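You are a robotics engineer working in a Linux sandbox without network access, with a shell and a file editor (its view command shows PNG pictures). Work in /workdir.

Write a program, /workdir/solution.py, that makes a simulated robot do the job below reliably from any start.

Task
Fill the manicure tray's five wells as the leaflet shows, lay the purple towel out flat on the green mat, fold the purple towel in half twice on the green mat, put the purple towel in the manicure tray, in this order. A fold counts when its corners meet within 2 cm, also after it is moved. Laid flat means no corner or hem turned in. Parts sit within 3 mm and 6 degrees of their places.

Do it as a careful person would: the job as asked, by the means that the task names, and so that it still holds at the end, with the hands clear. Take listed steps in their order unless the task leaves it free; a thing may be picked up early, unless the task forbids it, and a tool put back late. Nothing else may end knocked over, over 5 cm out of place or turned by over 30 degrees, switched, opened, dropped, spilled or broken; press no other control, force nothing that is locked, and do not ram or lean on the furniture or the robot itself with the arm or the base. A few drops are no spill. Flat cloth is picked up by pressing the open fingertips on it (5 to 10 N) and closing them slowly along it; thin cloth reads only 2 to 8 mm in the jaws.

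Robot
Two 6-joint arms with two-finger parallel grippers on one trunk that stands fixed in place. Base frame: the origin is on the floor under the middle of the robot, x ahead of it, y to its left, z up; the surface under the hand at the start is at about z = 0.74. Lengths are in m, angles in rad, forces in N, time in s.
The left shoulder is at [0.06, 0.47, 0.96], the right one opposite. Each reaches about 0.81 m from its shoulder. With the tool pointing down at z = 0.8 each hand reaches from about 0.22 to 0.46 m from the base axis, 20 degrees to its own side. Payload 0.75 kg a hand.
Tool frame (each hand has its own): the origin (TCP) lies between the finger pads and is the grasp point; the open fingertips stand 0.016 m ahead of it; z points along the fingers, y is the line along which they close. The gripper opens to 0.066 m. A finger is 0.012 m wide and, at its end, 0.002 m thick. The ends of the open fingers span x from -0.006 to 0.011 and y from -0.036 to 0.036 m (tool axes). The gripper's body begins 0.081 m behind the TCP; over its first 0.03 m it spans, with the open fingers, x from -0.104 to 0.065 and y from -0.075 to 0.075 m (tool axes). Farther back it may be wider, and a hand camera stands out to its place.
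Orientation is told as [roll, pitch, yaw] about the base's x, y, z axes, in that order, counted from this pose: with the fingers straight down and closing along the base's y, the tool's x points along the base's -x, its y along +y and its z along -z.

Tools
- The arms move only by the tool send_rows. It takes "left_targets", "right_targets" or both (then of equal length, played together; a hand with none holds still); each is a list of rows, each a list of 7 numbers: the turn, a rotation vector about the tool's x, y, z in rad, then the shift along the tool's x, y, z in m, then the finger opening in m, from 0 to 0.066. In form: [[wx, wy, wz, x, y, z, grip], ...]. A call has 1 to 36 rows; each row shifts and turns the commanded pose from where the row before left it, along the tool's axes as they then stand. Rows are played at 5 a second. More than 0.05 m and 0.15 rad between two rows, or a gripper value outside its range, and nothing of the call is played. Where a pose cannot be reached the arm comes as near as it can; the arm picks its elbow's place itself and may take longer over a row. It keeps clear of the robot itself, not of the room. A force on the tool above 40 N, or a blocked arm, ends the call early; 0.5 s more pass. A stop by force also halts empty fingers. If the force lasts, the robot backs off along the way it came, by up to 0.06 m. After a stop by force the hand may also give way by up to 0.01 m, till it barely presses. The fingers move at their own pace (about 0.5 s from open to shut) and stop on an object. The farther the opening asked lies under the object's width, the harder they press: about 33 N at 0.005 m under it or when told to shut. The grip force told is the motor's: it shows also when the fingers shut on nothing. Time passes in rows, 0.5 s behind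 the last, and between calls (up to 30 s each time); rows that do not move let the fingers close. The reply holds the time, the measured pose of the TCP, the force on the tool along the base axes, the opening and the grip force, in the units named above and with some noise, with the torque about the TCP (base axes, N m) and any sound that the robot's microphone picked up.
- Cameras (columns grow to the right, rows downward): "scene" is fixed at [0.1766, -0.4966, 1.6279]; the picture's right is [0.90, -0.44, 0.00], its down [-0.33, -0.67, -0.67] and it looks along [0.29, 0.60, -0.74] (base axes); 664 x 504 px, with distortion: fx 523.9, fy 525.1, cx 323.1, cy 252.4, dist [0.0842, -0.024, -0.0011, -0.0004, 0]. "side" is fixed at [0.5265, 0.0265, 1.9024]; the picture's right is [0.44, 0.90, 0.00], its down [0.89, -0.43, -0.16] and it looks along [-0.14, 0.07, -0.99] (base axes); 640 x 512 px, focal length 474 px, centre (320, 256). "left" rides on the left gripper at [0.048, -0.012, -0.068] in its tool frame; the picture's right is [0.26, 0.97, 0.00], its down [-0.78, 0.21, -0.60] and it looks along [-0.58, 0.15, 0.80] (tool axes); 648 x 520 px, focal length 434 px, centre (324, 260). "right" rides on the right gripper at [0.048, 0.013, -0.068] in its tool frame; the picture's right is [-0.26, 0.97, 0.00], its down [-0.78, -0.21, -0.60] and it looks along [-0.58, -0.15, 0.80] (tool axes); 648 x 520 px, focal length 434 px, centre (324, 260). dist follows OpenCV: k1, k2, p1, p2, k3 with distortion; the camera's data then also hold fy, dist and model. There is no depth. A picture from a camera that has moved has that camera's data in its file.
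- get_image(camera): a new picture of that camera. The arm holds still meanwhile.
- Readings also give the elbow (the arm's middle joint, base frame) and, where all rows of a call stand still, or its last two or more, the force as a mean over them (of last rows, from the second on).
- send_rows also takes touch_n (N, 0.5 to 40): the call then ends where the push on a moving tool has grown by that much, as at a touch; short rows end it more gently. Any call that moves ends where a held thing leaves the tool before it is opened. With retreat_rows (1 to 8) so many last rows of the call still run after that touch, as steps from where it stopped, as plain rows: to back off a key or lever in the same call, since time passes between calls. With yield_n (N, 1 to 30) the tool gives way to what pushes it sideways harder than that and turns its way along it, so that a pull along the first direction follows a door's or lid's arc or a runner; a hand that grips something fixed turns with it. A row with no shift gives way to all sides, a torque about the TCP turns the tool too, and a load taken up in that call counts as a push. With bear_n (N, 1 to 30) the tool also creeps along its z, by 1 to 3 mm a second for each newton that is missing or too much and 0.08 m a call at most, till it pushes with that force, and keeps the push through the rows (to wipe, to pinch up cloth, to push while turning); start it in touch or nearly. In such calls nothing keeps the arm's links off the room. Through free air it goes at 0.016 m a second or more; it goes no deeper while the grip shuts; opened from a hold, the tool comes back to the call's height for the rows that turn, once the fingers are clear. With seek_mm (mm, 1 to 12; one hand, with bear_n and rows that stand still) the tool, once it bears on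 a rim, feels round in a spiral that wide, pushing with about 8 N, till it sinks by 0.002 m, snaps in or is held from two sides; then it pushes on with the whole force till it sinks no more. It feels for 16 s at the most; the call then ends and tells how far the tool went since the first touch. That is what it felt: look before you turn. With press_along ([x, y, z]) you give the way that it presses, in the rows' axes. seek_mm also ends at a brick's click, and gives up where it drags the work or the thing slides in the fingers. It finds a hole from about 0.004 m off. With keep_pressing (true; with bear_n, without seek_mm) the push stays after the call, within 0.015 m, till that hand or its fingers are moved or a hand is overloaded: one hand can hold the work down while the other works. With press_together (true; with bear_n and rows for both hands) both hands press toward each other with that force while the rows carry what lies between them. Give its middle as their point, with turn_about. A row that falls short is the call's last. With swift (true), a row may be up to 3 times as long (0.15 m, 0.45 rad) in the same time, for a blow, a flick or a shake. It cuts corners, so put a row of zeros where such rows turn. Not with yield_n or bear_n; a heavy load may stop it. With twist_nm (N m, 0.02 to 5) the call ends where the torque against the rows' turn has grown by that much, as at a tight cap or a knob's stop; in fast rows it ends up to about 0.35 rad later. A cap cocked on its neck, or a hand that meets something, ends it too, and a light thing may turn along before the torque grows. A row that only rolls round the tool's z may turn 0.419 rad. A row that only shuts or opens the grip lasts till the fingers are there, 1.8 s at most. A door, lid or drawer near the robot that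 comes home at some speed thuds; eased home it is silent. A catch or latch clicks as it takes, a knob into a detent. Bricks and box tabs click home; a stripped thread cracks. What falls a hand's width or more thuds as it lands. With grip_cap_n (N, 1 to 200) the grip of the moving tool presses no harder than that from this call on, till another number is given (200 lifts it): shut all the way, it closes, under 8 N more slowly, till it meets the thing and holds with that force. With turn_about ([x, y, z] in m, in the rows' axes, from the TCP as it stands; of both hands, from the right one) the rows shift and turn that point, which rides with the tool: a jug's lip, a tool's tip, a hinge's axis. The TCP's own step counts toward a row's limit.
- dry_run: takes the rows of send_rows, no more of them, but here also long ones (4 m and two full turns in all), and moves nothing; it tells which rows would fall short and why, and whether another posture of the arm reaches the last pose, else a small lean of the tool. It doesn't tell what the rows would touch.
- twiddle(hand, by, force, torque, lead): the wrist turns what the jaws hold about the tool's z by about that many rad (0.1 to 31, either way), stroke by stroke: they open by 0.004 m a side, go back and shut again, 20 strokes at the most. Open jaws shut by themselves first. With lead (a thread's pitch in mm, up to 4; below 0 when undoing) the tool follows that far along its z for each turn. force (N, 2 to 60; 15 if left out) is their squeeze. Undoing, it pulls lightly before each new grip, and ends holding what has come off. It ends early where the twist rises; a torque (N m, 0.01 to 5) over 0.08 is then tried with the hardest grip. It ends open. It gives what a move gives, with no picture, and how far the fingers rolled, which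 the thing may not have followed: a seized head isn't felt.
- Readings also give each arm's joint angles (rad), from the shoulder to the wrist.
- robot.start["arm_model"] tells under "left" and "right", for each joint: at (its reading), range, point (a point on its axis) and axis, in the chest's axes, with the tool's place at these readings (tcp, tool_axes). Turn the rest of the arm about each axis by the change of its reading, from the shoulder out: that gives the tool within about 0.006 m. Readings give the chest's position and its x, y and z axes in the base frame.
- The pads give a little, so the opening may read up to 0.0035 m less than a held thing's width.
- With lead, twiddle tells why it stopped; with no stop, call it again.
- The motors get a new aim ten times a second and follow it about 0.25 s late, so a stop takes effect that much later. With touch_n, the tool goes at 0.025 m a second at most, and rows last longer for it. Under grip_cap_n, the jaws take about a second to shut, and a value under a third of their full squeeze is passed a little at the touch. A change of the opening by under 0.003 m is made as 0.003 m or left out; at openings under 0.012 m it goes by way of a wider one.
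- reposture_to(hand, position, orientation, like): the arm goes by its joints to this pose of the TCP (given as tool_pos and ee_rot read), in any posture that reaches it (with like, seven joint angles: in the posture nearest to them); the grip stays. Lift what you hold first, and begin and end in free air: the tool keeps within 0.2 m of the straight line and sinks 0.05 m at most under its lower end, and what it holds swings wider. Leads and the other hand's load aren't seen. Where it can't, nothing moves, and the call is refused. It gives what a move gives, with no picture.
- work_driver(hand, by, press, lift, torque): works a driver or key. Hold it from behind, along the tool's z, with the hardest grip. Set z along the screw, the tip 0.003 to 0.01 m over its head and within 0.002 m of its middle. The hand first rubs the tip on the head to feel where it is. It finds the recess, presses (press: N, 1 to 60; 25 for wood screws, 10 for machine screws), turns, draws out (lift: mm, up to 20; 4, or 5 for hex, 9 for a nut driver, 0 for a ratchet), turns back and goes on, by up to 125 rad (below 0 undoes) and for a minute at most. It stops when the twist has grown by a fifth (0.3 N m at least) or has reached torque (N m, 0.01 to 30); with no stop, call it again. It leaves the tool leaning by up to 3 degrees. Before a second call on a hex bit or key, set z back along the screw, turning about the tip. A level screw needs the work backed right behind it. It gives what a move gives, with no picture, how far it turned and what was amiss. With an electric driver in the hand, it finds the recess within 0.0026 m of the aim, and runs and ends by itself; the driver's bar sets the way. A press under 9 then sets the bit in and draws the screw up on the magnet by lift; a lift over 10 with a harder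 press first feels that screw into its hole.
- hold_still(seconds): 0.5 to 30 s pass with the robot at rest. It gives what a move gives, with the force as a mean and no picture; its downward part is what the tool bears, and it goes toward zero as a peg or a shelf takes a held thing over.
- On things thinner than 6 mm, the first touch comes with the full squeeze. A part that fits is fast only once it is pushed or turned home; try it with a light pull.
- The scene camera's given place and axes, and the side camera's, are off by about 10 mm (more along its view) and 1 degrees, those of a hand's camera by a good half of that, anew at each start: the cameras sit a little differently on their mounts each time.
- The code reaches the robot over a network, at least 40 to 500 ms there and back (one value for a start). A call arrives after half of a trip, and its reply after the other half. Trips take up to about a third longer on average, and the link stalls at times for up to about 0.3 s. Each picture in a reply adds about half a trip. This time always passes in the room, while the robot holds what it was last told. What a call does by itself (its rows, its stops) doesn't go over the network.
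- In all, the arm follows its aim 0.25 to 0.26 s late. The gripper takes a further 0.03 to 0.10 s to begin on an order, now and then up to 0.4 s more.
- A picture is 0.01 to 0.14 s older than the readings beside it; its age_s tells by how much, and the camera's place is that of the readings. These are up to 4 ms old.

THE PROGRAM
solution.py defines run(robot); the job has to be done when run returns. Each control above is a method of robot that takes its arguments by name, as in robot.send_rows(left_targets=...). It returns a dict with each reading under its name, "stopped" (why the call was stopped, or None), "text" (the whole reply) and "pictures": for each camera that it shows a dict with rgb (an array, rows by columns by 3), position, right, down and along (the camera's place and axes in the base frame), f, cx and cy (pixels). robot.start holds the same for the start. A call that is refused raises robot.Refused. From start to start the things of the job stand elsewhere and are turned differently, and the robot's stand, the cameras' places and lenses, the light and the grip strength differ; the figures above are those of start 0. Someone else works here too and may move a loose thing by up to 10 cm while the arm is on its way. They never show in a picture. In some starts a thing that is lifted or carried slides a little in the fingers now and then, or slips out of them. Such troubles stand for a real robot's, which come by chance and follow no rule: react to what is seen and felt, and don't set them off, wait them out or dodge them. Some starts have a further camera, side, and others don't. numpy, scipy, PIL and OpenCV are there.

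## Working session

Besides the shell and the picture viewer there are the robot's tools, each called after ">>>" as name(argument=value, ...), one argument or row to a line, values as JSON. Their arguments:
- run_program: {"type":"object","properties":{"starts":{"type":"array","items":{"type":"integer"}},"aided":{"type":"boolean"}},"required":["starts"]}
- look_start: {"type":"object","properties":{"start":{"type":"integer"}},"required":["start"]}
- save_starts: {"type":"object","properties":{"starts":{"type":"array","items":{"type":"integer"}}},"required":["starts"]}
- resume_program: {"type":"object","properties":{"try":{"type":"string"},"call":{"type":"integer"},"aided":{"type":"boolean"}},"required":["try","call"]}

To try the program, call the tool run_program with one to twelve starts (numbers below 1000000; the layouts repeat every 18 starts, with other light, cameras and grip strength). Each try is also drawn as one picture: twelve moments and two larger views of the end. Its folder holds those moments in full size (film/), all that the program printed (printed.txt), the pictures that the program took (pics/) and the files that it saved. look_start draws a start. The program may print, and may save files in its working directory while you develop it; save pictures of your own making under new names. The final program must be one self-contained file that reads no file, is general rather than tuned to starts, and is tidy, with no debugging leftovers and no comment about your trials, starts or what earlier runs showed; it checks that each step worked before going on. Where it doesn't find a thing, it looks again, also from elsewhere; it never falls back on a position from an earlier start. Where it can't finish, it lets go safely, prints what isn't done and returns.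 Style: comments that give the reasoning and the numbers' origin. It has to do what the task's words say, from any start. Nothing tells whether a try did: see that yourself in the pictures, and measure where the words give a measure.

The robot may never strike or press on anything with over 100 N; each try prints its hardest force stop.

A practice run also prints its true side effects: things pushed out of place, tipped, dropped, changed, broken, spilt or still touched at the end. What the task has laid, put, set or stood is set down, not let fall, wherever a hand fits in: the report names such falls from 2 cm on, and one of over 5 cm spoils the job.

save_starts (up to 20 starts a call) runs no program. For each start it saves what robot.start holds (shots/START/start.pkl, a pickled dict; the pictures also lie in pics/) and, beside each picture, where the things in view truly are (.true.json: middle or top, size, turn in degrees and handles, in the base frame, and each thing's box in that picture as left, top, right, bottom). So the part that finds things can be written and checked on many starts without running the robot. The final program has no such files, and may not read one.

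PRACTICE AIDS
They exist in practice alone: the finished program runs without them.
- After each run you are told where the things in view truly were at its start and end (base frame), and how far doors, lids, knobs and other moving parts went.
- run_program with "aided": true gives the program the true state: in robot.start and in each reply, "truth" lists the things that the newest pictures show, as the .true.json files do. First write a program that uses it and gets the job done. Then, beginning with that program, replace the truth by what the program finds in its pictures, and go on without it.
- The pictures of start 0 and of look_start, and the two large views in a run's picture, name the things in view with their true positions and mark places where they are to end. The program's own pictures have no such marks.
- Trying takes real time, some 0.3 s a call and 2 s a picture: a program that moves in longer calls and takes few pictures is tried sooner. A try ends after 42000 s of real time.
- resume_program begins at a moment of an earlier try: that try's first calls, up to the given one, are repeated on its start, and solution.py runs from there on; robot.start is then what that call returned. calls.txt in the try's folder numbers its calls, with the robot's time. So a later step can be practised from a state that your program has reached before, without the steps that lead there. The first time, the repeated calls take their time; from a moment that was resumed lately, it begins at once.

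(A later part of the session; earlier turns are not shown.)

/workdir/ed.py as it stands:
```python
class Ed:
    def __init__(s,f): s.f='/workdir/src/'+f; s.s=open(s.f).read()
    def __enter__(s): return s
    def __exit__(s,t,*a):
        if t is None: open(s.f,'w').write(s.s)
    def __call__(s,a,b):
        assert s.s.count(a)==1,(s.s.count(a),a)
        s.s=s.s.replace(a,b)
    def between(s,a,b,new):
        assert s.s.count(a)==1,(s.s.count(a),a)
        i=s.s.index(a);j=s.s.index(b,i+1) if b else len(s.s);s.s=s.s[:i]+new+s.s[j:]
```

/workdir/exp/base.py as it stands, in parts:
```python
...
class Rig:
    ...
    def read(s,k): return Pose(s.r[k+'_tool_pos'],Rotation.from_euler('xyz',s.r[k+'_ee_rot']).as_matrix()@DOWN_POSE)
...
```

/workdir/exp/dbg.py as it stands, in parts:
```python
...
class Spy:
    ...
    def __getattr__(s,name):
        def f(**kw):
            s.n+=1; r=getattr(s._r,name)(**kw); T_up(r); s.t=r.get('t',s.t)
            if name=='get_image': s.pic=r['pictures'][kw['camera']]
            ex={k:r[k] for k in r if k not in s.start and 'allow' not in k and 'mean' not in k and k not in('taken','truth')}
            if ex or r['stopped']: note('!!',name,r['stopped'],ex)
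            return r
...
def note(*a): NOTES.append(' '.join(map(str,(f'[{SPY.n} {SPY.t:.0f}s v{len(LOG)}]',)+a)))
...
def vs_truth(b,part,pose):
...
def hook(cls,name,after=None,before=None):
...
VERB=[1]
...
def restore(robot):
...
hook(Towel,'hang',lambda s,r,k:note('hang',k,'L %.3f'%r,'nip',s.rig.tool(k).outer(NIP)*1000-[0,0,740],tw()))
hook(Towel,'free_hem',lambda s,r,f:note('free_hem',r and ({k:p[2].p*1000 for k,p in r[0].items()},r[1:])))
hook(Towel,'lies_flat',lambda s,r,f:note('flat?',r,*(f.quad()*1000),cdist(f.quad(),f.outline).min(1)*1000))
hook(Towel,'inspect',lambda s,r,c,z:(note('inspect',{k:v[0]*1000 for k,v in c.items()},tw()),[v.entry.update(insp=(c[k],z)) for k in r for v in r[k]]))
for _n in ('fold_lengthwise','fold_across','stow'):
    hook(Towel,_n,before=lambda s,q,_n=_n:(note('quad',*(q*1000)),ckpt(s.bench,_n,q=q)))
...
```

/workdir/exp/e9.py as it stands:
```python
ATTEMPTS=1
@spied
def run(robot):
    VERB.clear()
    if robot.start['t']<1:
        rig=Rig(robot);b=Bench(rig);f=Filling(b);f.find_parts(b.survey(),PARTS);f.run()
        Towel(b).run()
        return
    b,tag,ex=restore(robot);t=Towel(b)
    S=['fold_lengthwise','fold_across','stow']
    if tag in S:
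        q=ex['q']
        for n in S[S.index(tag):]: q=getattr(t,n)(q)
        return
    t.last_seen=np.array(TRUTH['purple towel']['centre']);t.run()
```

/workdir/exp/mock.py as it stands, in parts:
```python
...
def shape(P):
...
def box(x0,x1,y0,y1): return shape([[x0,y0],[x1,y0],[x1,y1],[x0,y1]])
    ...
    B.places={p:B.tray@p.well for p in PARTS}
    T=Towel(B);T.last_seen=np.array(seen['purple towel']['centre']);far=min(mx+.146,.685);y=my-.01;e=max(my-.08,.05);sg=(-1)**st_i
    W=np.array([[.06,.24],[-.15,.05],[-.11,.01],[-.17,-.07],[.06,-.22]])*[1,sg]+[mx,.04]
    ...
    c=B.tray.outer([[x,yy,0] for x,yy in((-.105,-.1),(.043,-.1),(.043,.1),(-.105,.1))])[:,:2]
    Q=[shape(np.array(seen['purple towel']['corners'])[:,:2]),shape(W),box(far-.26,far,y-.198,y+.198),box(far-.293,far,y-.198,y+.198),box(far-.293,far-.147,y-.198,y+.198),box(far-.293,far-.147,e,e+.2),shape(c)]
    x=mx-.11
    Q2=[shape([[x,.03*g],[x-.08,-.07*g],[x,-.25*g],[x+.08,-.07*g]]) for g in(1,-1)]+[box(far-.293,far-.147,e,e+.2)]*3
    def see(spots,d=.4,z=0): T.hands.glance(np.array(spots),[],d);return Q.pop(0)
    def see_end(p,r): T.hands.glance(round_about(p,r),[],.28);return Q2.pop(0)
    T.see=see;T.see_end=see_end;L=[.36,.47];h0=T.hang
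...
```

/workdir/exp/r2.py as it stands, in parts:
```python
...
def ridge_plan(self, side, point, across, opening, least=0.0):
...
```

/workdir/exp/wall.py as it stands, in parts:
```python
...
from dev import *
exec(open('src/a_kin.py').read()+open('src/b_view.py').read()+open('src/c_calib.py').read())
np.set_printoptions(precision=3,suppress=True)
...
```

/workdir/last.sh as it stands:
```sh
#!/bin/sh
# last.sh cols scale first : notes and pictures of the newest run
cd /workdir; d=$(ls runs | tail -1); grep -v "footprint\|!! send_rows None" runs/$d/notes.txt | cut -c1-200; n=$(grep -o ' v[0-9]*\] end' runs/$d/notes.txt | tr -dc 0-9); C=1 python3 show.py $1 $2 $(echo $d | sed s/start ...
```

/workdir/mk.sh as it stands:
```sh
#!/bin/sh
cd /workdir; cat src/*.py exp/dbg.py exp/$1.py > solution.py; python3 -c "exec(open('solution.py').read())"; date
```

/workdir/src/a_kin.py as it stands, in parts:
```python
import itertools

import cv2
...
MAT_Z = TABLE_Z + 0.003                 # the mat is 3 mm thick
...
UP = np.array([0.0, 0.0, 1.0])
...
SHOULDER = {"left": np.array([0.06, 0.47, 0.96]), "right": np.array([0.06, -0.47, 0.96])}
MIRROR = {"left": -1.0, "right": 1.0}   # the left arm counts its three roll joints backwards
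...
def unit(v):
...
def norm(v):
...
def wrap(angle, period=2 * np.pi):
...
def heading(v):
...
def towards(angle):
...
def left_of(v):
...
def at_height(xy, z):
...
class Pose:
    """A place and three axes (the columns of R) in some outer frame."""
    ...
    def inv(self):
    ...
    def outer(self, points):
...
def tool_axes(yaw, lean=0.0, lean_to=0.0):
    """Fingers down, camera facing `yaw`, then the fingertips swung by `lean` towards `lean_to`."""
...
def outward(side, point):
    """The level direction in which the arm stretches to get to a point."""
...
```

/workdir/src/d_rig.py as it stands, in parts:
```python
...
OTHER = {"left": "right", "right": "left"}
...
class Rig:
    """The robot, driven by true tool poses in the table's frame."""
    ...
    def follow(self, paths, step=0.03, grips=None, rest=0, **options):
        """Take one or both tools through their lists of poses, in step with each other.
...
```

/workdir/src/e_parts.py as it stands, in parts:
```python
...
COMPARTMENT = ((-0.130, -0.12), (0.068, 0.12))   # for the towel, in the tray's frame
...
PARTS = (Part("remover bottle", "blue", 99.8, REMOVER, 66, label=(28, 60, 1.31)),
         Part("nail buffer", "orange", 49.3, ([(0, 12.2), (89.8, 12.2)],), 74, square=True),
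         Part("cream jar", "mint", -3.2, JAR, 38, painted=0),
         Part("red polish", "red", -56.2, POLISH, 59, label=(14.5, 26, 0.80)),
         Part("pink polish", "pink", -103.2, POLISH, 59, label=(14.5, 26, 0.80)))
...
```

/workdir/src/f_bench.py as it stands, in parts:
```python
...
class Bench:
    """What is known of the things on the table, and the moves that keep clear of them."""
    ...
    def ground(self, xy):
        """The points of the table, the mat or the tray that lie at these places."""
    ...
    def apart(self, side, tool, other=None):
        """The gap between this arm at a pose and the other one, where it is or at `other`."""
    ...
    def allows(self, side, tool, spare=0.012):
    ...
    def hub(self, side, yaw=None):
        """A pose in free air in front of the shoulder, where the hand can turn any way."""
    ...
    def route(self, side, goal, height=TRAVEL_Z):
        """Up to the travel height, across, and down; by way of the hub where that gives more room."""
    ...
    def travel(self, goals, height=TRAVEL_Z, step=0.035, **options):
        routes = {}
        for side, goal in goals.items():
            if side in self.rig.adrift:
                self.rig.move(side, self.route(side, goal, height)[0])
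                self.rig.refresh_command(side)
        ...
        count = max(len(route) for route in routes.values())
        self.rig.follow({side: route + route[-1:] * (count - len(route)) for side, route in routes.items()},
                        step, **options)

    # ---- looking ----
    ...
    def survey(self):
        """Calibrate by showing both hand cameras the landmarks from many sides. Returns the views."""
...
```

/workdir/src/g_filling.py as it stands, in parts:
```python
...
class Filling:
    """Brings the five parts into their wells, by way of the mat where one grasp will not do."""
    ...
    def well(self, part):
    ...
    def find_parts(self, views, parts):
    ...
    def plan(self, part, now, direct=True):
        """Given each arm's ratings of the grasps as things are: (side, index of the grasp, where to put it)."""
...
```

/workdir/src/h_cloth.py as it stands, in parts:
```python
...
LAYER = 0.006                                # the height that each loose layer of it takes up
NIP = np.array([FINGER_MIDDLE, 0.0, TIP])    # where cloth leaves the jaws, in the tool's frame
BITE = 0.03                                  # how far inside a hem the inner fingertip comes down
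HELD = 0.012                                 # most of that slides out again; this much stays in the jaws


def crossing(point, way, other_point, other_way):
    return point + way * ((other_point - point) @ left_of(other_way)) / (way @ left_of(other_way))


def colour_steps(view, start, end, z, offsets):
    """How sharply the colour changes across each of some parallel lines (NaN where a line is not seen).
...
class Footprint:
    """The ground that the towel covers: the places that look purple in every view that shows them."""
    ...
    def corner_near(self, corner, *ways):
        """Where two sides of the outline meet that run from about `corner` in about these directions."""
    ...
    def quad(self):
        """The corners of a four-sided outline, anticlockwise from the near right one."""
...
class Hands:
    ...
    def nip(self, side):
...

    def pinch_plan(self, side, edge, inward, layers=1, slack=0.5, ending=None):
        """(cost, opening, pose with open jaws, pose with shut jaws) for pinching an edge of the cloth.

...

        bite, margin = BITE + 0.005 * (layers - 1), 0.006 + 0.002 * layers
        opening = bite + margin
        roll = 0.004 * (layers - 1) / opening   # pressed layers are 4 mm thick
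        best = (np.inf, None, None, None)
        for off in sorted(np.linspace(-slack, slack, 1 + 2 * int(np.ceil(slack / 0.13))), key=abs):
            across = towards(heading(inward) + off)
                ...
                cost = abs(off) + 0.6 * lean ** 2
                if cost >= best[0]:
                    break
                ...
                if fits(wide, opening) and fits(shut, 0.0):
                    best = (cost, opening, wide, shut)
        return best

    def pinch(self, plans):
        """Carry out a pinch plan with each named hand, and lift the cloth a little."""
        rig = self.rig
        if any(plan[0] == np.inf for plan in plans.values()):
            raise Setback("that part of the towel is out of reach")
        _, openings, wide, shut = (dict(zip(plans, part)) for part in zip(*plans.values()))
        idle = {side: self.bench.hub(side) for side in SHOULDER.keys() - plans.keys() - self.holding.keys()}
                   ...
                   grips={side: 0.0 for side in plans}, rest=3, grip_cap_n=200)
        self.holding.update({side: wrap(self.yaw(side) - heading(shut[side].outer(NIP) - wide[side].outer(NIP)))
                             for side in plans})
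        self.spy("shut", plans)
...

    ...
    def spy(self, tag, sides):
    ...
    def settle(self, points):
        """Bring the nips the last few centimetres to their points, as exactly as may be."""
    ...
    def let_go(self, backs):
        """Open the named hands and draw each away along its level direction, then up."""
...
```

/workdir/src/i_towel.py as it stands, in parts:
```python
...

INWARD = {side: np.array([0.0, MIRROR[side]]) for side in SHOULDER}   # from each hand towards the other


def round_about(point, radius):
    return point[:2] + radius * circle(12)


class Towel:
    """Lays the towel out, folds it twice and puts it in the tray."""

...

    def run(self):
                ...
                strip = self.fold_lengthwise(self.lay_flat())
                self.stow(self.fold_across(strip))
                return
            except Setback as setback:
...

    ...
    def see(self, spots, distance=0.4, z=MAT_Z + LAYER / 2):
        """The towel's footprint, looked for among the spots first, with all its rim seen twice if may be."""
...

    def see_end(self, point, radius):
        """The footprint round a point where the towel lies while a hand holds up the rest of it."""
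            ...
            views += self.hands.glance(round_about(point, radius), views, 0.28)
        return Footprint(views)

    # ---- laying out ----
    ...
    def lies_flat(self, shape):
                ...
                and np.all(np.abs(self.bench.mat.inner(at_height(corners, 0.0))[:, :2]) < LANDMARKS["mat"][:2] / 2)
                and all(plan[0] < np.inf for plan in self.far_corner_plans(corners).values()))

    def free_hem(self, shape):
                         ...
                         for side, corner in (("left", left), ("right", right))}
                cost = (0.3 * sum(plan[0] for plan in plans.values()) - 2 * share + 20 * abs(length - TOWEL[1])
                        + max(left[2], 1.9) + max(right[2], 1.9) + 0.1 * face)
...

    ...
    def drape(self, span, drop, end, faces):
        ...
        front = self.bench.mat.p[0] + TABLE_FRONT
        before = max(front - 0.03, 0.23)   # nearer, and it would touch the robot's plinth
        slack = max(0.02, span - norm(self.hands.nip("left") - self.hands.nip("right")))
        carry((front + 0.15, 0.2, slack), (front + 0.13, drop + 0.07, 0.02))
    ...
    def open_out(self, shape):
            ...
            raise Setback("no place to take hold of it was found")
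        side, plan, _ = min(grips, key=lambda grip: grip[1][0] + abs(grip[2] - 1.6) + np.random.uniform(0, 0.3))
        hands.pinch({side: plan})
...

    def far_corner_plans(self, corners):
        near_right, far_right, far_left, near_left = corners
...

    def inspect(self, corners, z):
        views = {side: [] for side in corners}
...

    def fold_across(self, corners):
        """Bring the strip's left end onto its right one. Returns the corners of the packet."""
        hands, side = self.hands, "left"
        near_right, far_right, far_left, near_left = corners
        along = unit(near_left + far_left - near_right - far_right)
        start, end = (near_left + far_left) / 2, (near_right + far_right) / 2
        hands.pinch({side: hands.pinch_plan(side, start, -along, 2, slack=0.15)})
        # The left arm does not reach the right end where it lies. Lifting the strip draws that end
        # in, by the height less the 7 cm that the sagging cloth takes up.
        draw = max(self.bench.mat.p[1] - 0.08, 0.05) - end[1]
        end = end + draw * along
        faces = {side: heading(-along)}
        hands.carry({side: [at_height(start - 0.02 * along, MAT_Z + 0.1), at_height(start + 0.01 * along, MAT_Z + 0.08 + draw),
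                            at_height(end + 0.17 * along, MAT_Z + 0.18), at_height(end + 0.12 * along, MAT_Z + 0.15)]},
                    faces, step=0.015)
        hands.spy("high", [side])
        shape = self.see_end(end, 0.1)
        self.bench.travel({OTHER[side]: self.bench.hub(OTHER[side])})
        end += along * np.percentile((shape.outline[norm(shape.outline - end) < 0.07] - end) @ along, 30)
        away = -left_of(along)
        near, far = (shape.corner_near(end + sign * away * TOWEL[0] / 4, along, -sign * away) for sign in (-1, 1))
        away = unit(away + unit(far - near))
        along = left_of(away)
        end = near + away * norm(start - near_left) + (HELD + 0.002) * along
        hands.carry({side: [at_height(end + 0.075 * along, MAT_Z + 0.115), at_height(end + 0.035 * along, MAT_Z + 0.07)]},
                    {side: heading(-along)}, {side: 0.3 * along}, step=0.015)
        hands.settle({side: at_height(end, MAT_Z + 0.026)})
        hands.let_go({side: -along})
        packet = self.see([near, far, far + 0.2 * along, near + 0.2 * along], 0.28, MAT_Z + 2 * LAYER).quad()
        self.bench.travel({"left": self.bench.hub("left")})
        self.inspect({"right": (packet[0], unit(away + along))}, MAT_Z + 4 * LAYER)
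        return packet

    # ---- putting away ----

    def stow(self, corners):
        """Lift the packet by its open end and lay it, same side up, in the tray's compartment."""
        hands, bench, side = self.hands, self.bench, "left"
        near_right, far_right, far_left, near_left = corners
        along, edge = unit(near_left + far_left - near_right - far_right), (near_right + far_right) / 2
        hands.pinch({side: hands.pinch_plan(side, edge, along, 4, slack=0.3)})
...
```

View /workdir/v/m.png

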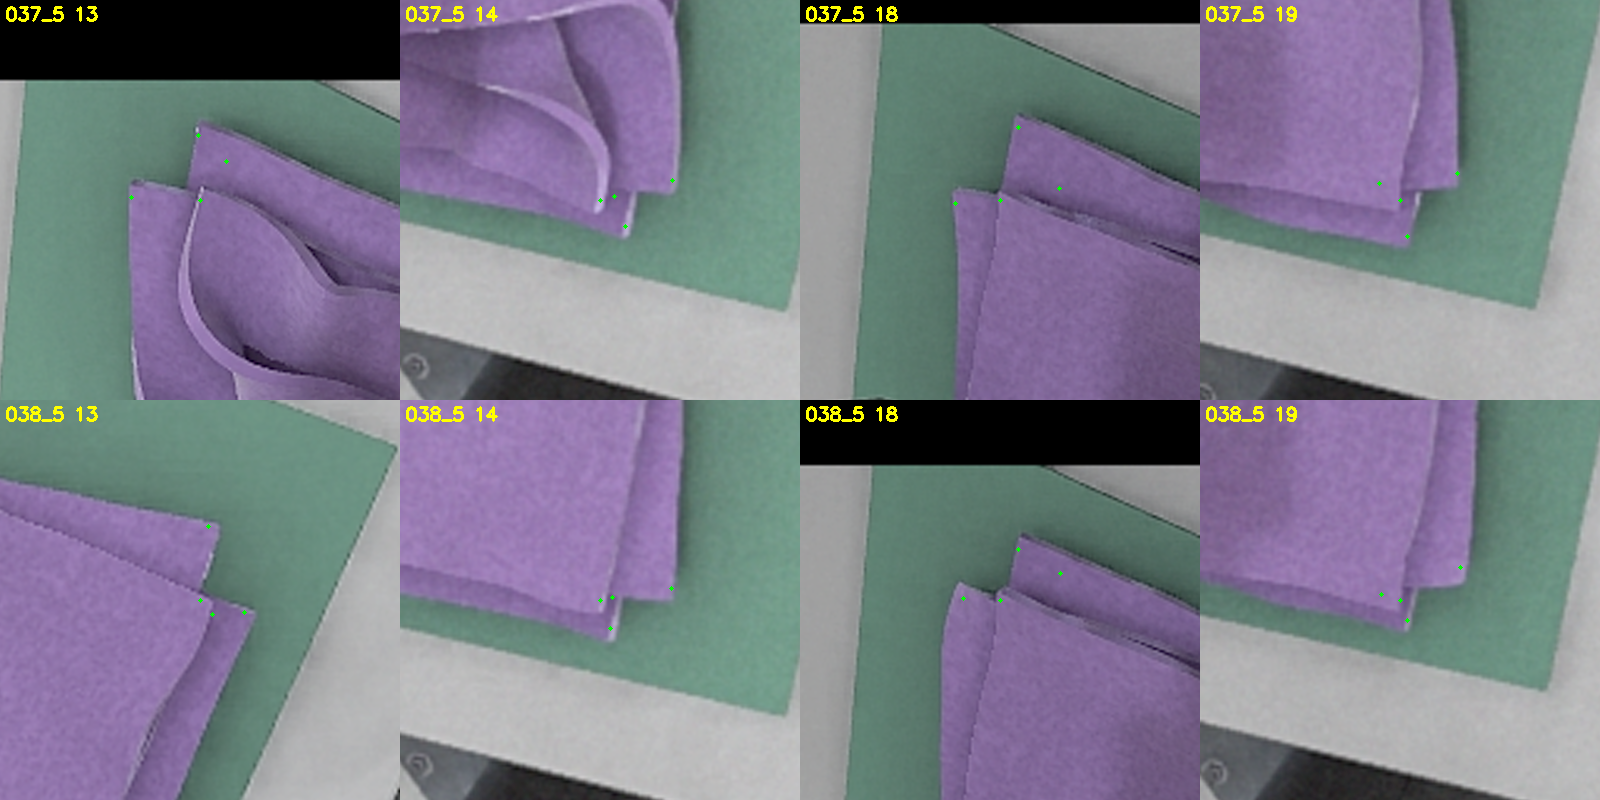

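```bash
cd /workdir && python3 - <<'EOF'
from ed import Ed
with Ed('h_cloth.py') as r:
    r("layers=1, slack=0.5, ending=None):","layers=1, slack=0.5, ending=None, deeper=0.0):")
    r("BITE + 0.005 * (layers - 1), 0.006","BITE + 0.005 * (layers - 1) + deeper, 0.006")
    r('''    def pinch(self, plans):
''','''    def ridge_plan(self, side, point, across):
        """A plan like that for gathering a ridge at a point, with both fingertips on the cloth."""
        bearing = heading(outward(side, point))
        yaw = bearing + wrap(heading(across) + np.pi / 2 - bearing, np.pi)
        for lean in np.arange(0.3, 0.8, 0.06):
            R = tool_axes(yaw, lean, yaw)
            tool = Pose(self.bench.ground(point) - R @ NIP, R)
            if self.bench.allows(side, tool, 0.008):
                return Pinch(0.6 * lean ** 2, across, RIDGE, tool, tool)
        return NO_PINCH

    def pinch(self, plans):
''')
    r('''HELD = 0.012                                 # most of that slides out again; this much stays in the jaws
''','''HELD = 0.012                                 # most of that slides out again; this much stays in the jaws
RIDGE = 0.036                                # the breadth of cloth that is gathered into a ridge

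# A way to take hold: what speaks against it, the line along which the jaws close, their opening,
# and the tool's poses with open and with shut jaws.
Pinch = collections.namedtuple("Pinch", "cost across opening wide shut")
NO_PINCH = Pinch(np.inf, None, None, None, None)
''')
    r('"""(cost, opening, pose with open jaws, pose with shut jaws) for pinching an edge of the cloth.','"""The best way to pinch an edge of the cloth.')
    r("best = (np.inf, None, None, None)\n","best = NO_PINCH\n")
    r("if cost >= best[0]:","if cost >= best.cost:")
    r("best = (cost, opening, wide, shut)","best = Pinch(cost, across, opening, wide, shut)")
    r("any(plan[0] == np.inf for plan in plans.values())","any(plan is NO_PINCH for plan in plans.values())")
    r("_, openings, wide, shut = (dict","_, across, openings, wide, shut = (dict")
    r('''heading(shut[side].outer(NIP) - wide[side].outer(NIP)))
                             for side in plans})''','''heading(across[side])) for side in plans})''')
with Ed('a_kin.py') as r:
    r("import itertools\n","import collections\nimport itertools\n")
with Ed('i_towel.py') as r:
    r('''# from each hand towards the other
''','''# from each hand towards the other
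ATTEMPTS = 6
# In the second fold the inner layer takes the shorter way round and comes out 24 mm too long.
# Ridges gathered this much askew shift it by half of that beforehand, so that each end gets half.
SKEW = 0.4
''')
    r("and all(plan[0] < np.inf for plan in self.far_corner_plans(corners).values()))","and all(plan is not NO_PINCH for plan in self.ridge_plans(corners).values()))")
    r("sum(plan[0] for plan","sum(plan.cost for plan")
    r("grip[1][0] + abs","grip[1].cost + abs")
    r.between("    def far_corner_plans","    def inspect",'''    def ridge_plans(self, corners):
        """Pinches just inside the middles of the short hems."""
        away, along = axes_of(corners)
        middles = {"right": corners[:2].mean(axis=0), "left": corners[2:].mean(axis=0)}
        return {side: self.hands.ridge_plan(side, middle + 0.025 * MIRROR[side] * along + 0.001 * away,
                                            towards(heading(away) - SKEW)) for side, middle in middles.items()}

    def fold_lengthwise(self, corners):
        """Lift the towel by its middle line, so that it hangs double, and lay it down so. Returns the strip."""
        def carry(stops, lean, **options):
            hands.carry({side: [at_height([max(x, NEAREST), end[1]] - INWARD[side] * span / 2, MAT_Z + z) for x, z in stops]
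                         for side in SHOULDER}, {side: 0.0 for side in SHOULDER},
                        {side: 0.3 * INWARD[side] + [lean, 0.0] for side in SHOULDER}, **options)

        hands, mat = self.hands, self.bench.mat.p
        end = np.array([max(mat[0] - 0.025, 0.46), mat[1] + 0.015])
        hands.pinch(self.ridge_plans(corners))
        span = norm(hands.nip("left") - hands.nip("right")) - 0.003
        carry([(corners[:, 0].mean(), 0.16), (end[0] - 0.24, 0.175)], 0.0, step=0.02, rest=2)
        hands.spy("hung", SHOULDER)
        # The hems touch down on a shallow slope, so that both of them trail and neither is tucked under.
        carry([(end[0] - 0.21, 0.135), (end[0] - 0.13, 0.1), (end[0] - 0.06, 0.06), (end[0], 0.02)], -0.5, step=0.012)
        hands.let_go({side: np.array([1.0, 0.0]) for side in SHOULDER})
        strip = self.see(end + [[-0.14, -0.2], [0, -0.2], [0, 0.2], [-0.14, 0.2]], 0.36, MAT_Z + 1.5 * LAYER)
        corners = strip.quad()
        away, along = axes_of(corners)
        self.inspect({"right": (corners[0], unit(away + along)), "left": (corners[3], unit(away - along))}, MAT_Z + 2 * LAYER)
        return corners

''')
    r('''        before = max(front - 0.03, 0.23)   # nearer, and it would touch the robot's plinth
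''','''        before = max(front - 0.03, NEAREST)
''')
    r('''ATTEMPTS = 6
''','''ATTEMPTS = 6
NEAREST = 0.23   # cloth that hangs nearer than this would touch the robot's plinth
''')
    r('''class Towel:
''','''def axes_of(corners):
    """The directions away from the robot and to the left, of corners that run anticlockwise from the near right."""
    along = unit(corners[2] + corners[3] - corners[0] - corners[1])
    return -left_of(along), along


class Towel:
''')
    r.between("    def fold_across(self","",'''    def fold_across(self, corners):
        """Bring the strip's left end over onto its right one. Returns the packet."""
        def carry(stops, lean):
            hands.carry({side: [at_height(end + x * away + y * along, MAT_Z + z) for x, y, z in stops]},
                        {side: heading(-along)}, {side: lean * away}, step=0.014)

        hands, side = self.hands, "left"
        away, along = axes_of(corners)
        hands.pinch({side: hands.pinch_plan(side, corners[3] + 0.028 * away - 0.002 * along, -along, 2, 0.1, deeper=0.009)})
        inset = 0.022 * away + 0.042 * along
        end = corners[0] + inset
        length = norm(end - hands.nip(side)[:2])
        # The arch is high, lest the lower half be dragged, and leans over the strip's closed side,
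        # which would else swing in under the hand.
        carry([(0.005, length - 0.03, 0.09), (0.03, length - 0.07, 0.15), (0.03, length / 2, 0.19), (0.03, 0.15, 0.175)], 0.1)
        hands.spy("high", [side])
        end = self.see_end(corners[0] + 0.03 * (away + along), 0.06, MAT_Z + 2 * LAYER).corner_near(corners[0], away, along)
        self.a_end = end
        end = end + inset
        self.bench.travel({OTHER[side]: self.bench.hub(OTHER[side])})
        carry([(0.025, 0.06, 0.125), (0.015, 0.015, 0.065)], 0.3)
        hands.settle({side: at_height(end, MAT_Z + 0.024)})
        hands.let_go({side: -along})
        packet = self.see(end - inset + np.outer([0, 1, 1, 0], 0.15 * away) + np.outer([0, 0, 1, 1], 0.2 * along),
                          0.28, MAT_Z + 2 * LAYER).quad()
        self.bench.travel({"left": self.bench.hub("left")})
        self.inspect({"right": (packet[0], unit(away + along))}, MAT_Z + 3 * LAYER)
        return packet

    # ---- putting away ----

    def berth(self, size):
        """Where in the tray the packet's loose corners are to lie, and the direction of its diagonal from there."""
        tray = self.bench.tray
        middle = tray.outer(at_height(np.mean(COMPARTMENT, axis=0), 0.0))[:2]
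        diagonal = tray.R[:2, :2] @ size
        diagonal *= np.sign(diagonal @ outward("left", middle)[:2])   # so the hand ends at the nearer corner
        return middle - diagonal / 2, unit(diagonal)

    def stow(self, corners):
        """Lift the packet by its four loose corners, which keeps them together, and trail it into the tray."""
        def carry(stops, lean, **options):
            hands.carry({side: [at_height(corner + ahead * way, MAT_Z + z) for ahead, z in stops]},
                        {side: heading(way)}, {side: lean * way}, **options)

        hands, side = self.hands, "left"
        corner, way = corners[0], unit(corners[2] - corners[0])
        hands.pinch({side: hands.pinch_plan(side, corner + 0.008 * way, way, 4, 0.25, deeper=0.005)})
        carry([(0.105, 0.12), (0.175, 0.2), (0.235, 0.27), (0.235, 0.36)], 0.0, step=0.018)
        hands.spy("high", [side])
        corner, way = self.berth(np.array(axes_of(corners)) @ (corners[2] - corners[0]))
        carry([(0.22, 0.36)], 0.0, step=0.02, rest=3)
        carry([(0.22, 0.22), (0.175, 0.18), (0.115, 0.125), (0.06, 0.068)], 0.5, step=0.012)
        hands.settle({side: at_height(corner + 0.026 * way, MAT_Z + 0.021)})
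        hands.let_go({side: -0.6 * way})
        packet = self.see(round_about(corner + 0.125 * way, 0.13), 0.28, MAT_Z + 0.015).quad()
        self.inspect({side: (packet[np.argmin(packet @ way)], way)}, MAT_Z + 0.02)
''')
    r('''    def see_end(self, point, radius):''','''    def see_end(self, point, radius, z=MAT_Z + LAYER / 2):''')
    r('''        return Footprint(views)
''','''        return Footprint(views, z)
''')
s=open('exp/dbg.py').read()
s=s.replace("p[2].p*1000","p.wide.p*1000").replace("k not in('taken','truth')","k not in('taken','truth','stops so far')")
s+='''
def truthc(b):
    W=b.mat@Pose(at_height(TRUTH['green matT']['top'],.74),np.eye(3)).inv()
    return W.outer(np.array(TRUTH['purple towel']['own_corners']))
ORDER=[None]
def result(t,tag,q=None):
    if 'purple towel' not in TRUTH: return
    C=truthc(t.bench)*1000
    if tag=='fold1':
        F=ORDER[0]; o=np.argsort(F[:,1]); r,l=o[:2],o[2:]
        r=r[np.argsort(-F[r,0])]; l=l[np.argsort(F[l,0])]; ORDER.append(np.r_[r,l]); TRUTH['order']=ORDER[-1]
    C=C[TRUTH['order']]
    if tag=='stow':
        c,w=t.berth(np.array([.15,.2])); ax=t.bench.tray.R[:2,:2].T; ax=ax*np.sign(ax@w)[:,None]; q=[c]
    else: ax=np.array(axes_of(q))
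    D=(C[:,:2]-np.array(q[0])*1000)@ax.T
    f=lambda v:','.join('%d'%round(x) for x in v)
    note('RESULT',tag,'A',f(D[0]-D[1]),'B',f(D[3]-D[2]),*(['B-A',f((D[2]+D[3]-D[0]-D[1])/2),'SPREAD %.0f'%cdist(D,D).max()] if tag in('fold2','stow') else []),'|',*[f(np.r_[d,c[2]-740]) for d,c in zip(D,C)],'|',*[f((p-q[0])@ax.T*1000) for p in q[1:]],'turn %.0f'%np.degrees(heading(ax[0])))
hook(Towel,'fold_lengthwise',lambda s,r,q:result(s,'fold1',r),lambda s,q:TRUTH and ORDER.__setitem__(0,truthc(s.bench)))
hook(Towel,'fold_across',lambda s,r,q:(result(s,'fold2',r),note('A seen at',(s.a_end-r[0])*1000,'was',(q[0]-r[0])*1000)))
hook(Towel,'stow',lambda s,r,q:result(s,'stow'))
'''
open('exp/dbg.py','w').write(s)
s=open('exp/mock.py').read()
s=s.replace("box(far-.293,far-.147,y-.198,y+.198),box(far-.293,far-.147,e,e+.2),shape(c)]","box(x1-.137,x1+.01,my-.19,my+.213),box(x1-.137,x1+.01,e,e+.2),shape(c)]").replace("e=max(my-.08,.05)","e=my-.185;x1=max(mx-.025,.46)").replace("[box(far-.293,far-.147,e,e+.2)]*3","[box(x1-.137,x1+.01,e,e+.2)]*3").replace("def see_end(p,r):","def see_end(p,r,z=0):")
open('exp/mock.py','w').write(s)
EOF
(S="0 1 2 3 4 6 9" python3 - < exp/mock.py > /tmp/m1 2>&1 &  S="11 12 13 14 15 16" python3 - < exp/mock.py > /tmp/m2 2>&1; wait); cat /tmp/m1 /tmp/m2 | cut -c1-150
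```

```text
start 0 0.461 0.17 t 333 cpu 14
start 1 0.511 0.12 t 336 cpu 16
start 2 0.561 0.07 t 325 cpu 14
    apart left fold_across/see/glance/travel 0.01
    apart right fold_across/see/glance/travel 0.006
start 3 0.561 0.07 t 329 cpu 12
    apart right fold_across/see/glance/travel 0.002
    apart left fold_across/see/glance/travel 0.006
start 4 0.511 0.12 t 327 cpu 12
start 6 0.461 0.07 t 334 cpu 12
    apart right fold_across/see/glance/travel 0.02
    apart left fold_across/see/glance/travel 0.02
start 9 0.511 0.07 t 332 cpu 10
    apart right fold_across/see/glance/travel 0.022
    apart left fold_across/see/glance/travel 0.02
start 11 0.561 0.07 t 329 cpu 14
    apart left fold_across/see/glance/travel 0.01
    apart right fold_across/see/glance/travel 0.006
start 12 0.511 0.12 t 335 cpu 14
start 13 0.461 0.07 t 335 cpu 14
    apart right fold_across/see/glance/travel 0.02
    apart left fold_across/see/glance/travel 0.02
start 14 0.561 0.07 t 323 cpu 12
    apart right fold_across/see/glance/travel 0.006
    apart left fold_across/see/glance/travel 0.01
start 15 0.461 0.07 t 334 cpu 13
    apart right fold_across/see/glance/travel 0.02
    apart left fold_across/see/glance/travel 0.019
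start 16 0.511 0.07 t 329 cpu 11
    apart right fold_across/see/glance/travel 0.022
    apart left fold_across/see/glance/travel 0.02
```

```bash
cd /workdir && python3 - <<'EOF'
from ed import Ed
with Ed('f_bench.py') as r:
    r('''        self.rig.follow({side: route + route[-1:] * (count - len(route)) for side, route in routes.items()},
                        step, **options)
''','''        routes = {side: route + route[-1:] * (count - len(route)) for side, route in routes.items()}
        if len(routes) == 2 and min(self.apart("left", *pair) for pair in zip(routes["left"], routes["right"])) < 0.05:
            first = max(SHOULDER, key=lambda side: MIRROR[side] * self.rig.aim[side].p[1])   # it is in the other's way
            self.rig.follow({first: routes.pop(first)}, step, **options)
        self.rig.follow(routes, step, **options)
''')
open('exp/e9.py','w').write('''ATTEMPTS=2
@spied
def run(robot):
    VERB.clear()
    if robot.start['t']<1:
        rig=Rig(robot);b=Bench(rig);f=Filling(b);f.find_parts(b.survey(),PARTS);f.run()
        t=Towel(b)
        for _ in range(2):
            t.run()
            for p in PARTS: note('final',p.name,*vs_truth(b,p,f.well(p)))
        return
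    b,tag,ex=restore(robot);t=Towel(b)
    S=['fold_lengthwise','fold_across','stow']
    if tag in S:
        q=ex['q']
        for n in S[S.index(tag):]: q=getattr(t,n)(q)
        return
    t.last_seen=np.array(TRUTH['purple towel']['centre']);t.run()
SPYPICS=['laid','high','hung']
''')
EOF
S="2 6" python3 - < exp/mock.py; ./mk.sh e9
```

```text
start 2 0.561 0.07 t 328 cpu 10
start 6 0.461 0.07 t 338 cpu 10
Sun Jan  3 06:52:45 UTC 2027
```

>>> resume_program(
  try="013_start5",
  call=370,
  aided=true,
)

```text
start 5: the program ran to its end; ended at 782 s after 98 calls; force stops 0; side effects: none; picture: runs/042_start5/film.png
truly, at the start (base frame, m): manicure tray middle [0.559, 0.52, 0.751], turned -3.0 degrees; red polish bottle middle [0.359, 0.629, 0.775], turned 39.0 degrees; remover bottle middle [0.343, 0.471, 0.789], turned -26.0 degrees; cuticle cream jar middle [0.32, 0.401, 0.76], turned 110.0 degrees; pink polish bottle middle [0.371, -0.231, 0.775], turned -52.0 degrees; nail buffer block middle [0.407, -0.166, 0.785], turned -103.0 degrees; purple towel middle [0.572, -0.206, 0.761], its own corners [[0.533, -0.09, 0.76], [0.516, -0.24, 0.743], [0.626, -0.323, 0.743], [0.591, -0.155, 0.783]], 26% lying open; green mat top [0.511, 0.12, 0.743], turned 90.0 degrees; manicure tray top [0.528, 0.521, 0.746], turned 87.0 degrees
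truly, at the end (base frame, m): manicure tray middle [0.557, 0.519, 0.751], turned -2.0 degrees; red polish bottle middle [0.658, 0.458, 0.783], turned -94.0 degrees; remover bottle middle [0.665, 0.614, 0.797], turned -93.0 degrees; cuticle cream jar middle [0.661, 0.512, 0.768], turned -13.0 degrees; pink polish bottle middle [0.656, 0.411, 0.783], turned -93.0 degrees; nail buffer block middle [0.663, 0.565, 0.793], turned -90.0 degrees; purple towel middle [0.51, 0.517, 0.76], its own corners [[0.439, 0.414, 0.765], [0.435, 0.424, 0.749], [0.436, 0.417, 0.757], [0.487, 0.413, 0.774]], 25% lying open; green mat top [0.511, 0.12, 0.743], turned 90.0 degrees; manicure tray top [0.526, 0.521, 0.746], turned 88.0 degrees; purple round bead middle [0.456, -0.54, 0.753], turned -90.0 degrees; white round bead middle [0.506, -0.49, 0.753], turned -90.0 degrees; black round bead middle [0.506, -0.54, 0.753], turned -90.0 degrees; gold flat bead middle [0.556, -0.49, 0.75], turned -90.0 degrees; red round bead middle [0.556, -0.54, 0.753], turned -90.0 degrees; charm pin middle [0.526, -0.64, 0.813], turned -90.0 degrees; manicure tray leaflet middle [0.84, 0.213, 0.873], turned -89.0 degrees
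[98 782s v36] end real 515 cpu 11 MB 211
```

```bash
cd /workdir && ./last.sh 6 0.42 12
```

```text
[0 0s v0] restored lay1 577.8 578.4 0.0
[8 592s v6] flat? True [340.  -83.8] [634.  -79.4] [643.7 310.4] [359.9 311.6] [3.2 5.7 7.8 3.2]
[8 592s v6] quad [340.  -83.8] [634.  -79.4] [643.7 310.4] [359.9 311.6]
[8 592s v6] CKPT fold_lengthwise
[12 601s v6]    down r w34.8 nip[494 -53   6] miss[ -4  -3 -13] l w36.3 nip[506 285   7] miss[ -3   1 -12] 
[13 607s v6]    shut r w6.7 nip[496 -53   6] miss[ -7  -3 -14] l w4.6 nip[508 285   7] miss[ -6   1 -12] 
[14 609s v6]    up r w4.0 nip[479 -60  21] miss[ 9  3 26] l w4.1 nip[491 287  28] miss[10 -1 19] 
[17 614s v8]    hung l w4.1 nip[243 304 175] miss[1 0 3] r w3.9 nip[242 -38 163] miss[ 2  1 15] 263,330,37 259,-54,33 208,-61,47 251,307,63 open 0.15 top 188
[19 622s v8]    open l w21.9 nip[477 302  19] miss[6 2 4] r w21.8 nip[481 -39  14] miss[3 3 9] 
[37 651s v18] inspect {'right': array([357.1, -70.6]), 'left': array([349.6, 318. ])} 350,323,10 359,-70,6 360,-70,16 372,309,14 open 0.51 top 29
[37 651s v18] RESULT fold1 A -1,0 B -22,14 | -1,0,6 0,0,16 20,379,14 -2,393,10 | 144,1 145,385 0,389 turn 1
[37 651s v18] quad [357.1 -70.6] [501.5 -66.5] [495.1 316.6] [349.6 318. ]
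[37 651s v18] CKPT fold_across
[42 660s v18]    down l w53.7 nip[379 298   5] miss[-1  1 -6] 
[43 664s v18]    shut l w7.7 nip[384 277   7] miss[-5 -5 -7] 
[44 665s v18]    up l w6.9 nip[370 278  38] miss[ 8 -5 12] 
[46 669s v19]    high l w6.9 nip[404 123 175] miss[2 0 3] 385,132,187 358,-69,6 358,-69,16 397,123,200 open 0.3 top 203
[55 692s v22]    laid l w6.8 nip[379 -25  28] miss[ 0 -1 -1] 358,-17,36 354,-69,6 354,-70,16 367,-26,51 open 0.26 top 65
[56 693s v22]    open l w24.8 nip[379 -27  28] miss[ 0  1 -1] 
[71 720s v29] inspect {'right': array([354. , -69.7])} 365,-69,30 354,-69,6 354,-69,17 391,-69,37 open 0.26 top 50
[71 720s v29] RESULT fold2 A 0,0 B -26,0 B-A 24,0 SPREAD 37 | -3,0,6 -3,0,17 34,-1,37 8,0,30 | 141,-3 151,193 -10,189 turn 1
[71 720s v29] A seen at [4.1 1.3] was [ 3.1 -0.8]
[71 720s v29] quad [354.  -69.7] [494.6 -71.5] [502.7 124.9] [341.3 119.5]
[71 720s v29] CKPT stow
[76 730s v29]    down l w65.4 nip[371 -51  11] miss[ -1   2 -13] 
[77 735s v29]    shut l w9.3 nip[386 -37  13] miss[  3  13 -13] 
[78 736s v29]    up l w8.9 nip[382 -16  27] miss[ 7 -7 27] 
[80 741s v30]    high l w8.7 nip[499 114 342] miss[-3  3 21] 502,120,380 500,115,342 498,117,370 538,105,365 open 0.1 top 380
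[85 757s v31]    laid l w8.6 nip[463 448  24] miss[-1 -2  0] 462,429,58 461,449,23 458,434,47 489,416,35 open 0.24 top 58
[86 759s v31]    open l w26.6 nip[463 448  24] miss[ 0 -2  0] 
[98 782s v36] inspect {'left': array([434. , 417.9])} 439,414,25 435,424,9 436,417,17 487,413,34 open 0.25 top 49
[98 782s v36] RESULT stow A -1,7 B -48,-1 B-A 28,-6 SPREAD 53 | -12,0,9 -11,-7,17 41,-8,34 -7,-9,25 | turn -3
[98 782s v36] end real 515 cpu 11 MB 211
```

View /workdir/v/m.png

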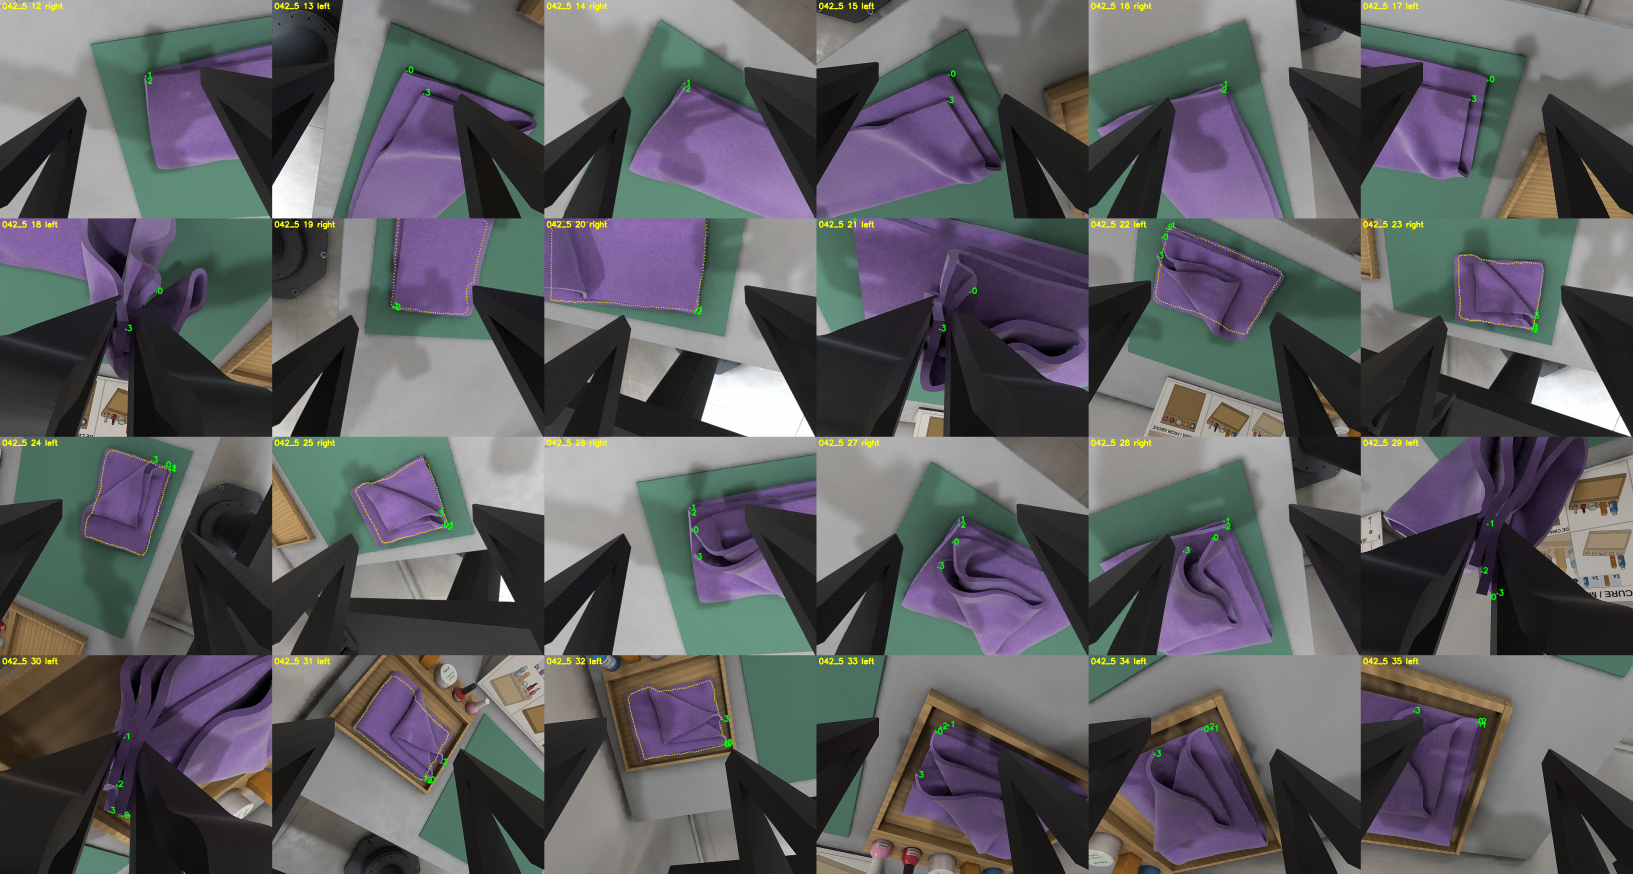

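```bash
cd /workdir && grep -h " hung" runs/03[5-9]*/notes.txt runs/04[01]*/notes.txt | grep " r w" | cut -c1-170; C=1 python3 show.py 4 0.6 042_5 6 7 8 9 041_5 6 7 8 039_5 6
```

```text
[16 611s v7]    hung l w4.3 nip[254 302 179] r w4.6 nip[254 -35 167] 280,337,51 279,-49,42 221,-75,62 261,312,50 open 0.13 top 190
[16 610s v7]    hung l w4.2 nip[253 301 179] r w4.2 nip[253 -34 167] 297,336,57 289,-53,43 198,-66,63 248,315,57 open 0.19 top 191
[16 613s v7]    hung l w4.1 nip[254 307 179] r w4.0 nip[252 -41 167] 272,335,46 283,-55,37 216,-61,39 245,327,48 open 0.14 top 190
[16 610s v7]    hung l w3.5 nip[253 307 181] r w3.6 nip[254 -40 169] 258,332,47 288,-56,41 250,-62,35 246,330,50 open 0.11 top 192
[16 614s v7]    hung l w4.1 nip[252 301 180] r w4.1 nip[254 -36 166] 265,342,60 278,-48,36 222,-61,37 243,328,48 open 0.12 top 191
[16 614s v7]    hung l w4.0 nip[251 301 180] r w4.3 nip[254 -35 167] 263,336,47 272,-55,37 236,-75,61 244,314,46 open 0.12 top 191
[16 608s v7]    hung l w4.2 nip[253 301 178] r w3.9 nip[253 -35 168] 266,335,44 265,-53,45 227,-73,49 256,317,42 open 0.17 top 185
```

View /workdir/v/m.png

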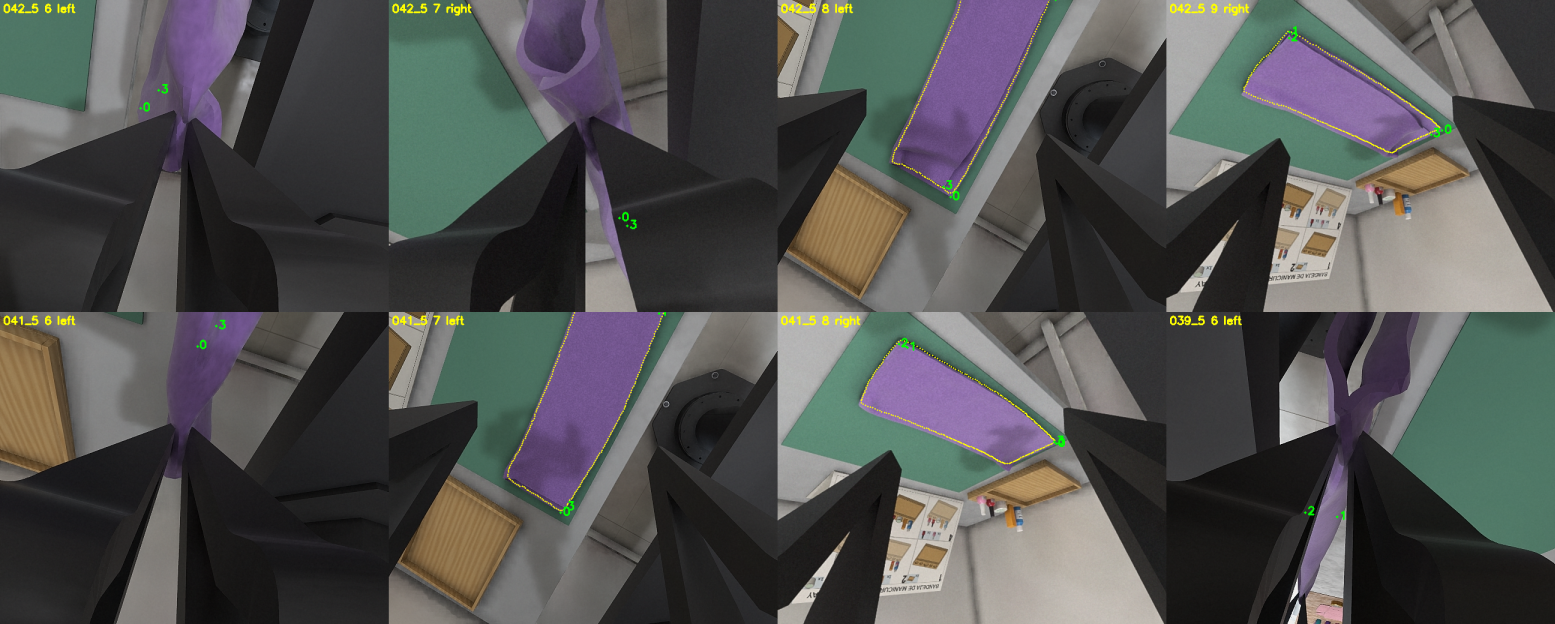

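```bash
cd /workdir && tail -qn1 runs/015_start*/notes.txt; free -m | head -2; python3 - <<'EOF'
from ed import Ed
with Ed('i_towel.py') as r:
    r.between("# In the second fold the inner layer","\n\ndef round_about","")
    r('''+ 0.025 * MIRROR[side] * along + 0.001 * away,
                                            towards(heading(away) - SKEW)) for side, middle in middles.items()}''','''+ 0.02 * MIRROR[side] * along + 0.001 * away, away)
                for side, middle in middles.items()}''')
    r("corners[3] + 0.028 * away - 0.002 * along, -along, 2, 0.1, deeper=0.009)","corners[3] + ASIDE * away, -along, 2, 0.1, deeper=0.004)")
    r("inset = 0.022 * away + 0.042 * along","inset = (ASIDE - 0.007) * away + 0.043 * along")
    r("ATTEMPTS = 6\n","ATTEMPTS = 6\nASIDE = 0.028\n")
    r('''                self.stow(self.fold_across(strip))
''','''                self.stow(self.even_out(self.fold_across(strip)))
''')
    r.between("    def stow(self","",'''    def shift_packet(self, corners, goal, goal_way):
        """Lift the packet by its four loose corners, which keeps them together, and trail it down until they lie at a goal."""
        def carry(stops, lean, **options):
            hands.carry({side: [at_height(corner + ahead * way, MAT_Z + z) for ahead, z in stops]},
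                        {side: heading(way)}, {side: lean * way}, **options)

        hands, side = self.hands, "left"
        corner, way = corners[0], unit(corners[2] - corners[0])
        height = 0.36 if norm(goal - corner) > 0.1 else 0.27
        hands.pinch({side: hands.pinch_plan(side, corner + 0.008 * way, way, 4, 0.25, deeper=0.005)})
        carry([(0.105, 0.12), (0.175, 0.2), (0.235, 0.265), (0.235, height)], 0.0, step=0.018)
        corner, way = goal, goal_way
        carry([(0.22, height)], 0.0, step=0.02, rest=3)
        hands.spy("dangling", [side])
        carry([(0.22, 0.22), (0.175, 0.18), (0.115, 0.125), (0.06, 0.068)], 0.5, step=0.012)
        hands.settle({side: self.bench.ground(corner + 0.034 * way) + UP * 0.018})
        hands.let_go({side: -0.6 * way})
        return self.see(round_about(corner + 0.125 * way, 0.12), 0.28, MAT_Z + 0.014).quad()

    def even_out(self, corners):
        way = unit(corners[2] - corners[0])
        packet = self.shift_packet(corners, corners[0] + [0.01, 0.06], way)
        self.bench.travel({"left": self.bench.hub("left")})
        self.inspect({"right": (packet[0], way)}, MAT_Z + 3 * LAYER)
        return packet

    def stow(self, corners):
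        corner, way = self.berth(np.array(axes_of(corners)) @ (corners[2] - corners[0]))
        packet = self.shift_packet(corners, corner, way)
        self.inspect({"left": (packet[np.argmin(packet @ way)], way)}, MAT_Z + 0.02)
''')
s=open('exp/dbg.py').read()
s=s.replace("('fold_lengthwise','fold_across','stow')","('fold_lengthwise','fold_across','even_out','stow')").replace("if tag in('fold2','stow')","if tag!='fold1'")
s+="hook(Towel,'even_out',lambda s,r,q:result(s,'even',r))\n"
open('exp/dbg.py','w').write(s)
s=open('exp/e9.py').read()
s=s.replace("'fold_across','stow'","'fold_across','even_out','stow'").replace("""        for _ in range(2):
""","""        for n in range(2):
            globals()['ASIDE']=(.028,.042)[(n+int(robot.start['left_tool_pos'][0]*1e4))%2];note('RESULT aside',ASIDE)
""").replace("SPYPICS=['laid','high','hung']","SPYPICS=[]")
open('exp/e9.py','w').write(s)
EOF
./mk.sh e9
```

```text
[210 510s v76] end real 563 cpu 136 MB 310
[457 956s v170] end real 2164 cpu 104 MB 311
[523 886s v182] end real 2188 cpu 123 MB 307
[450 800s v167] end real 1851 cpu 114 MB 312
[354 633s v129] end real 1236 cpu 95 MB 305
[483 787s v170] end real 1488 cpu 105 MB 312
[486 958s v175] end real 2444 cpu 134 MB 308
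               total        used        free      shared  buff/cache   available
Mem:            3984         360        3472          13         381        3624
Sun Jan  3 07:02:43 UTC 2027
```

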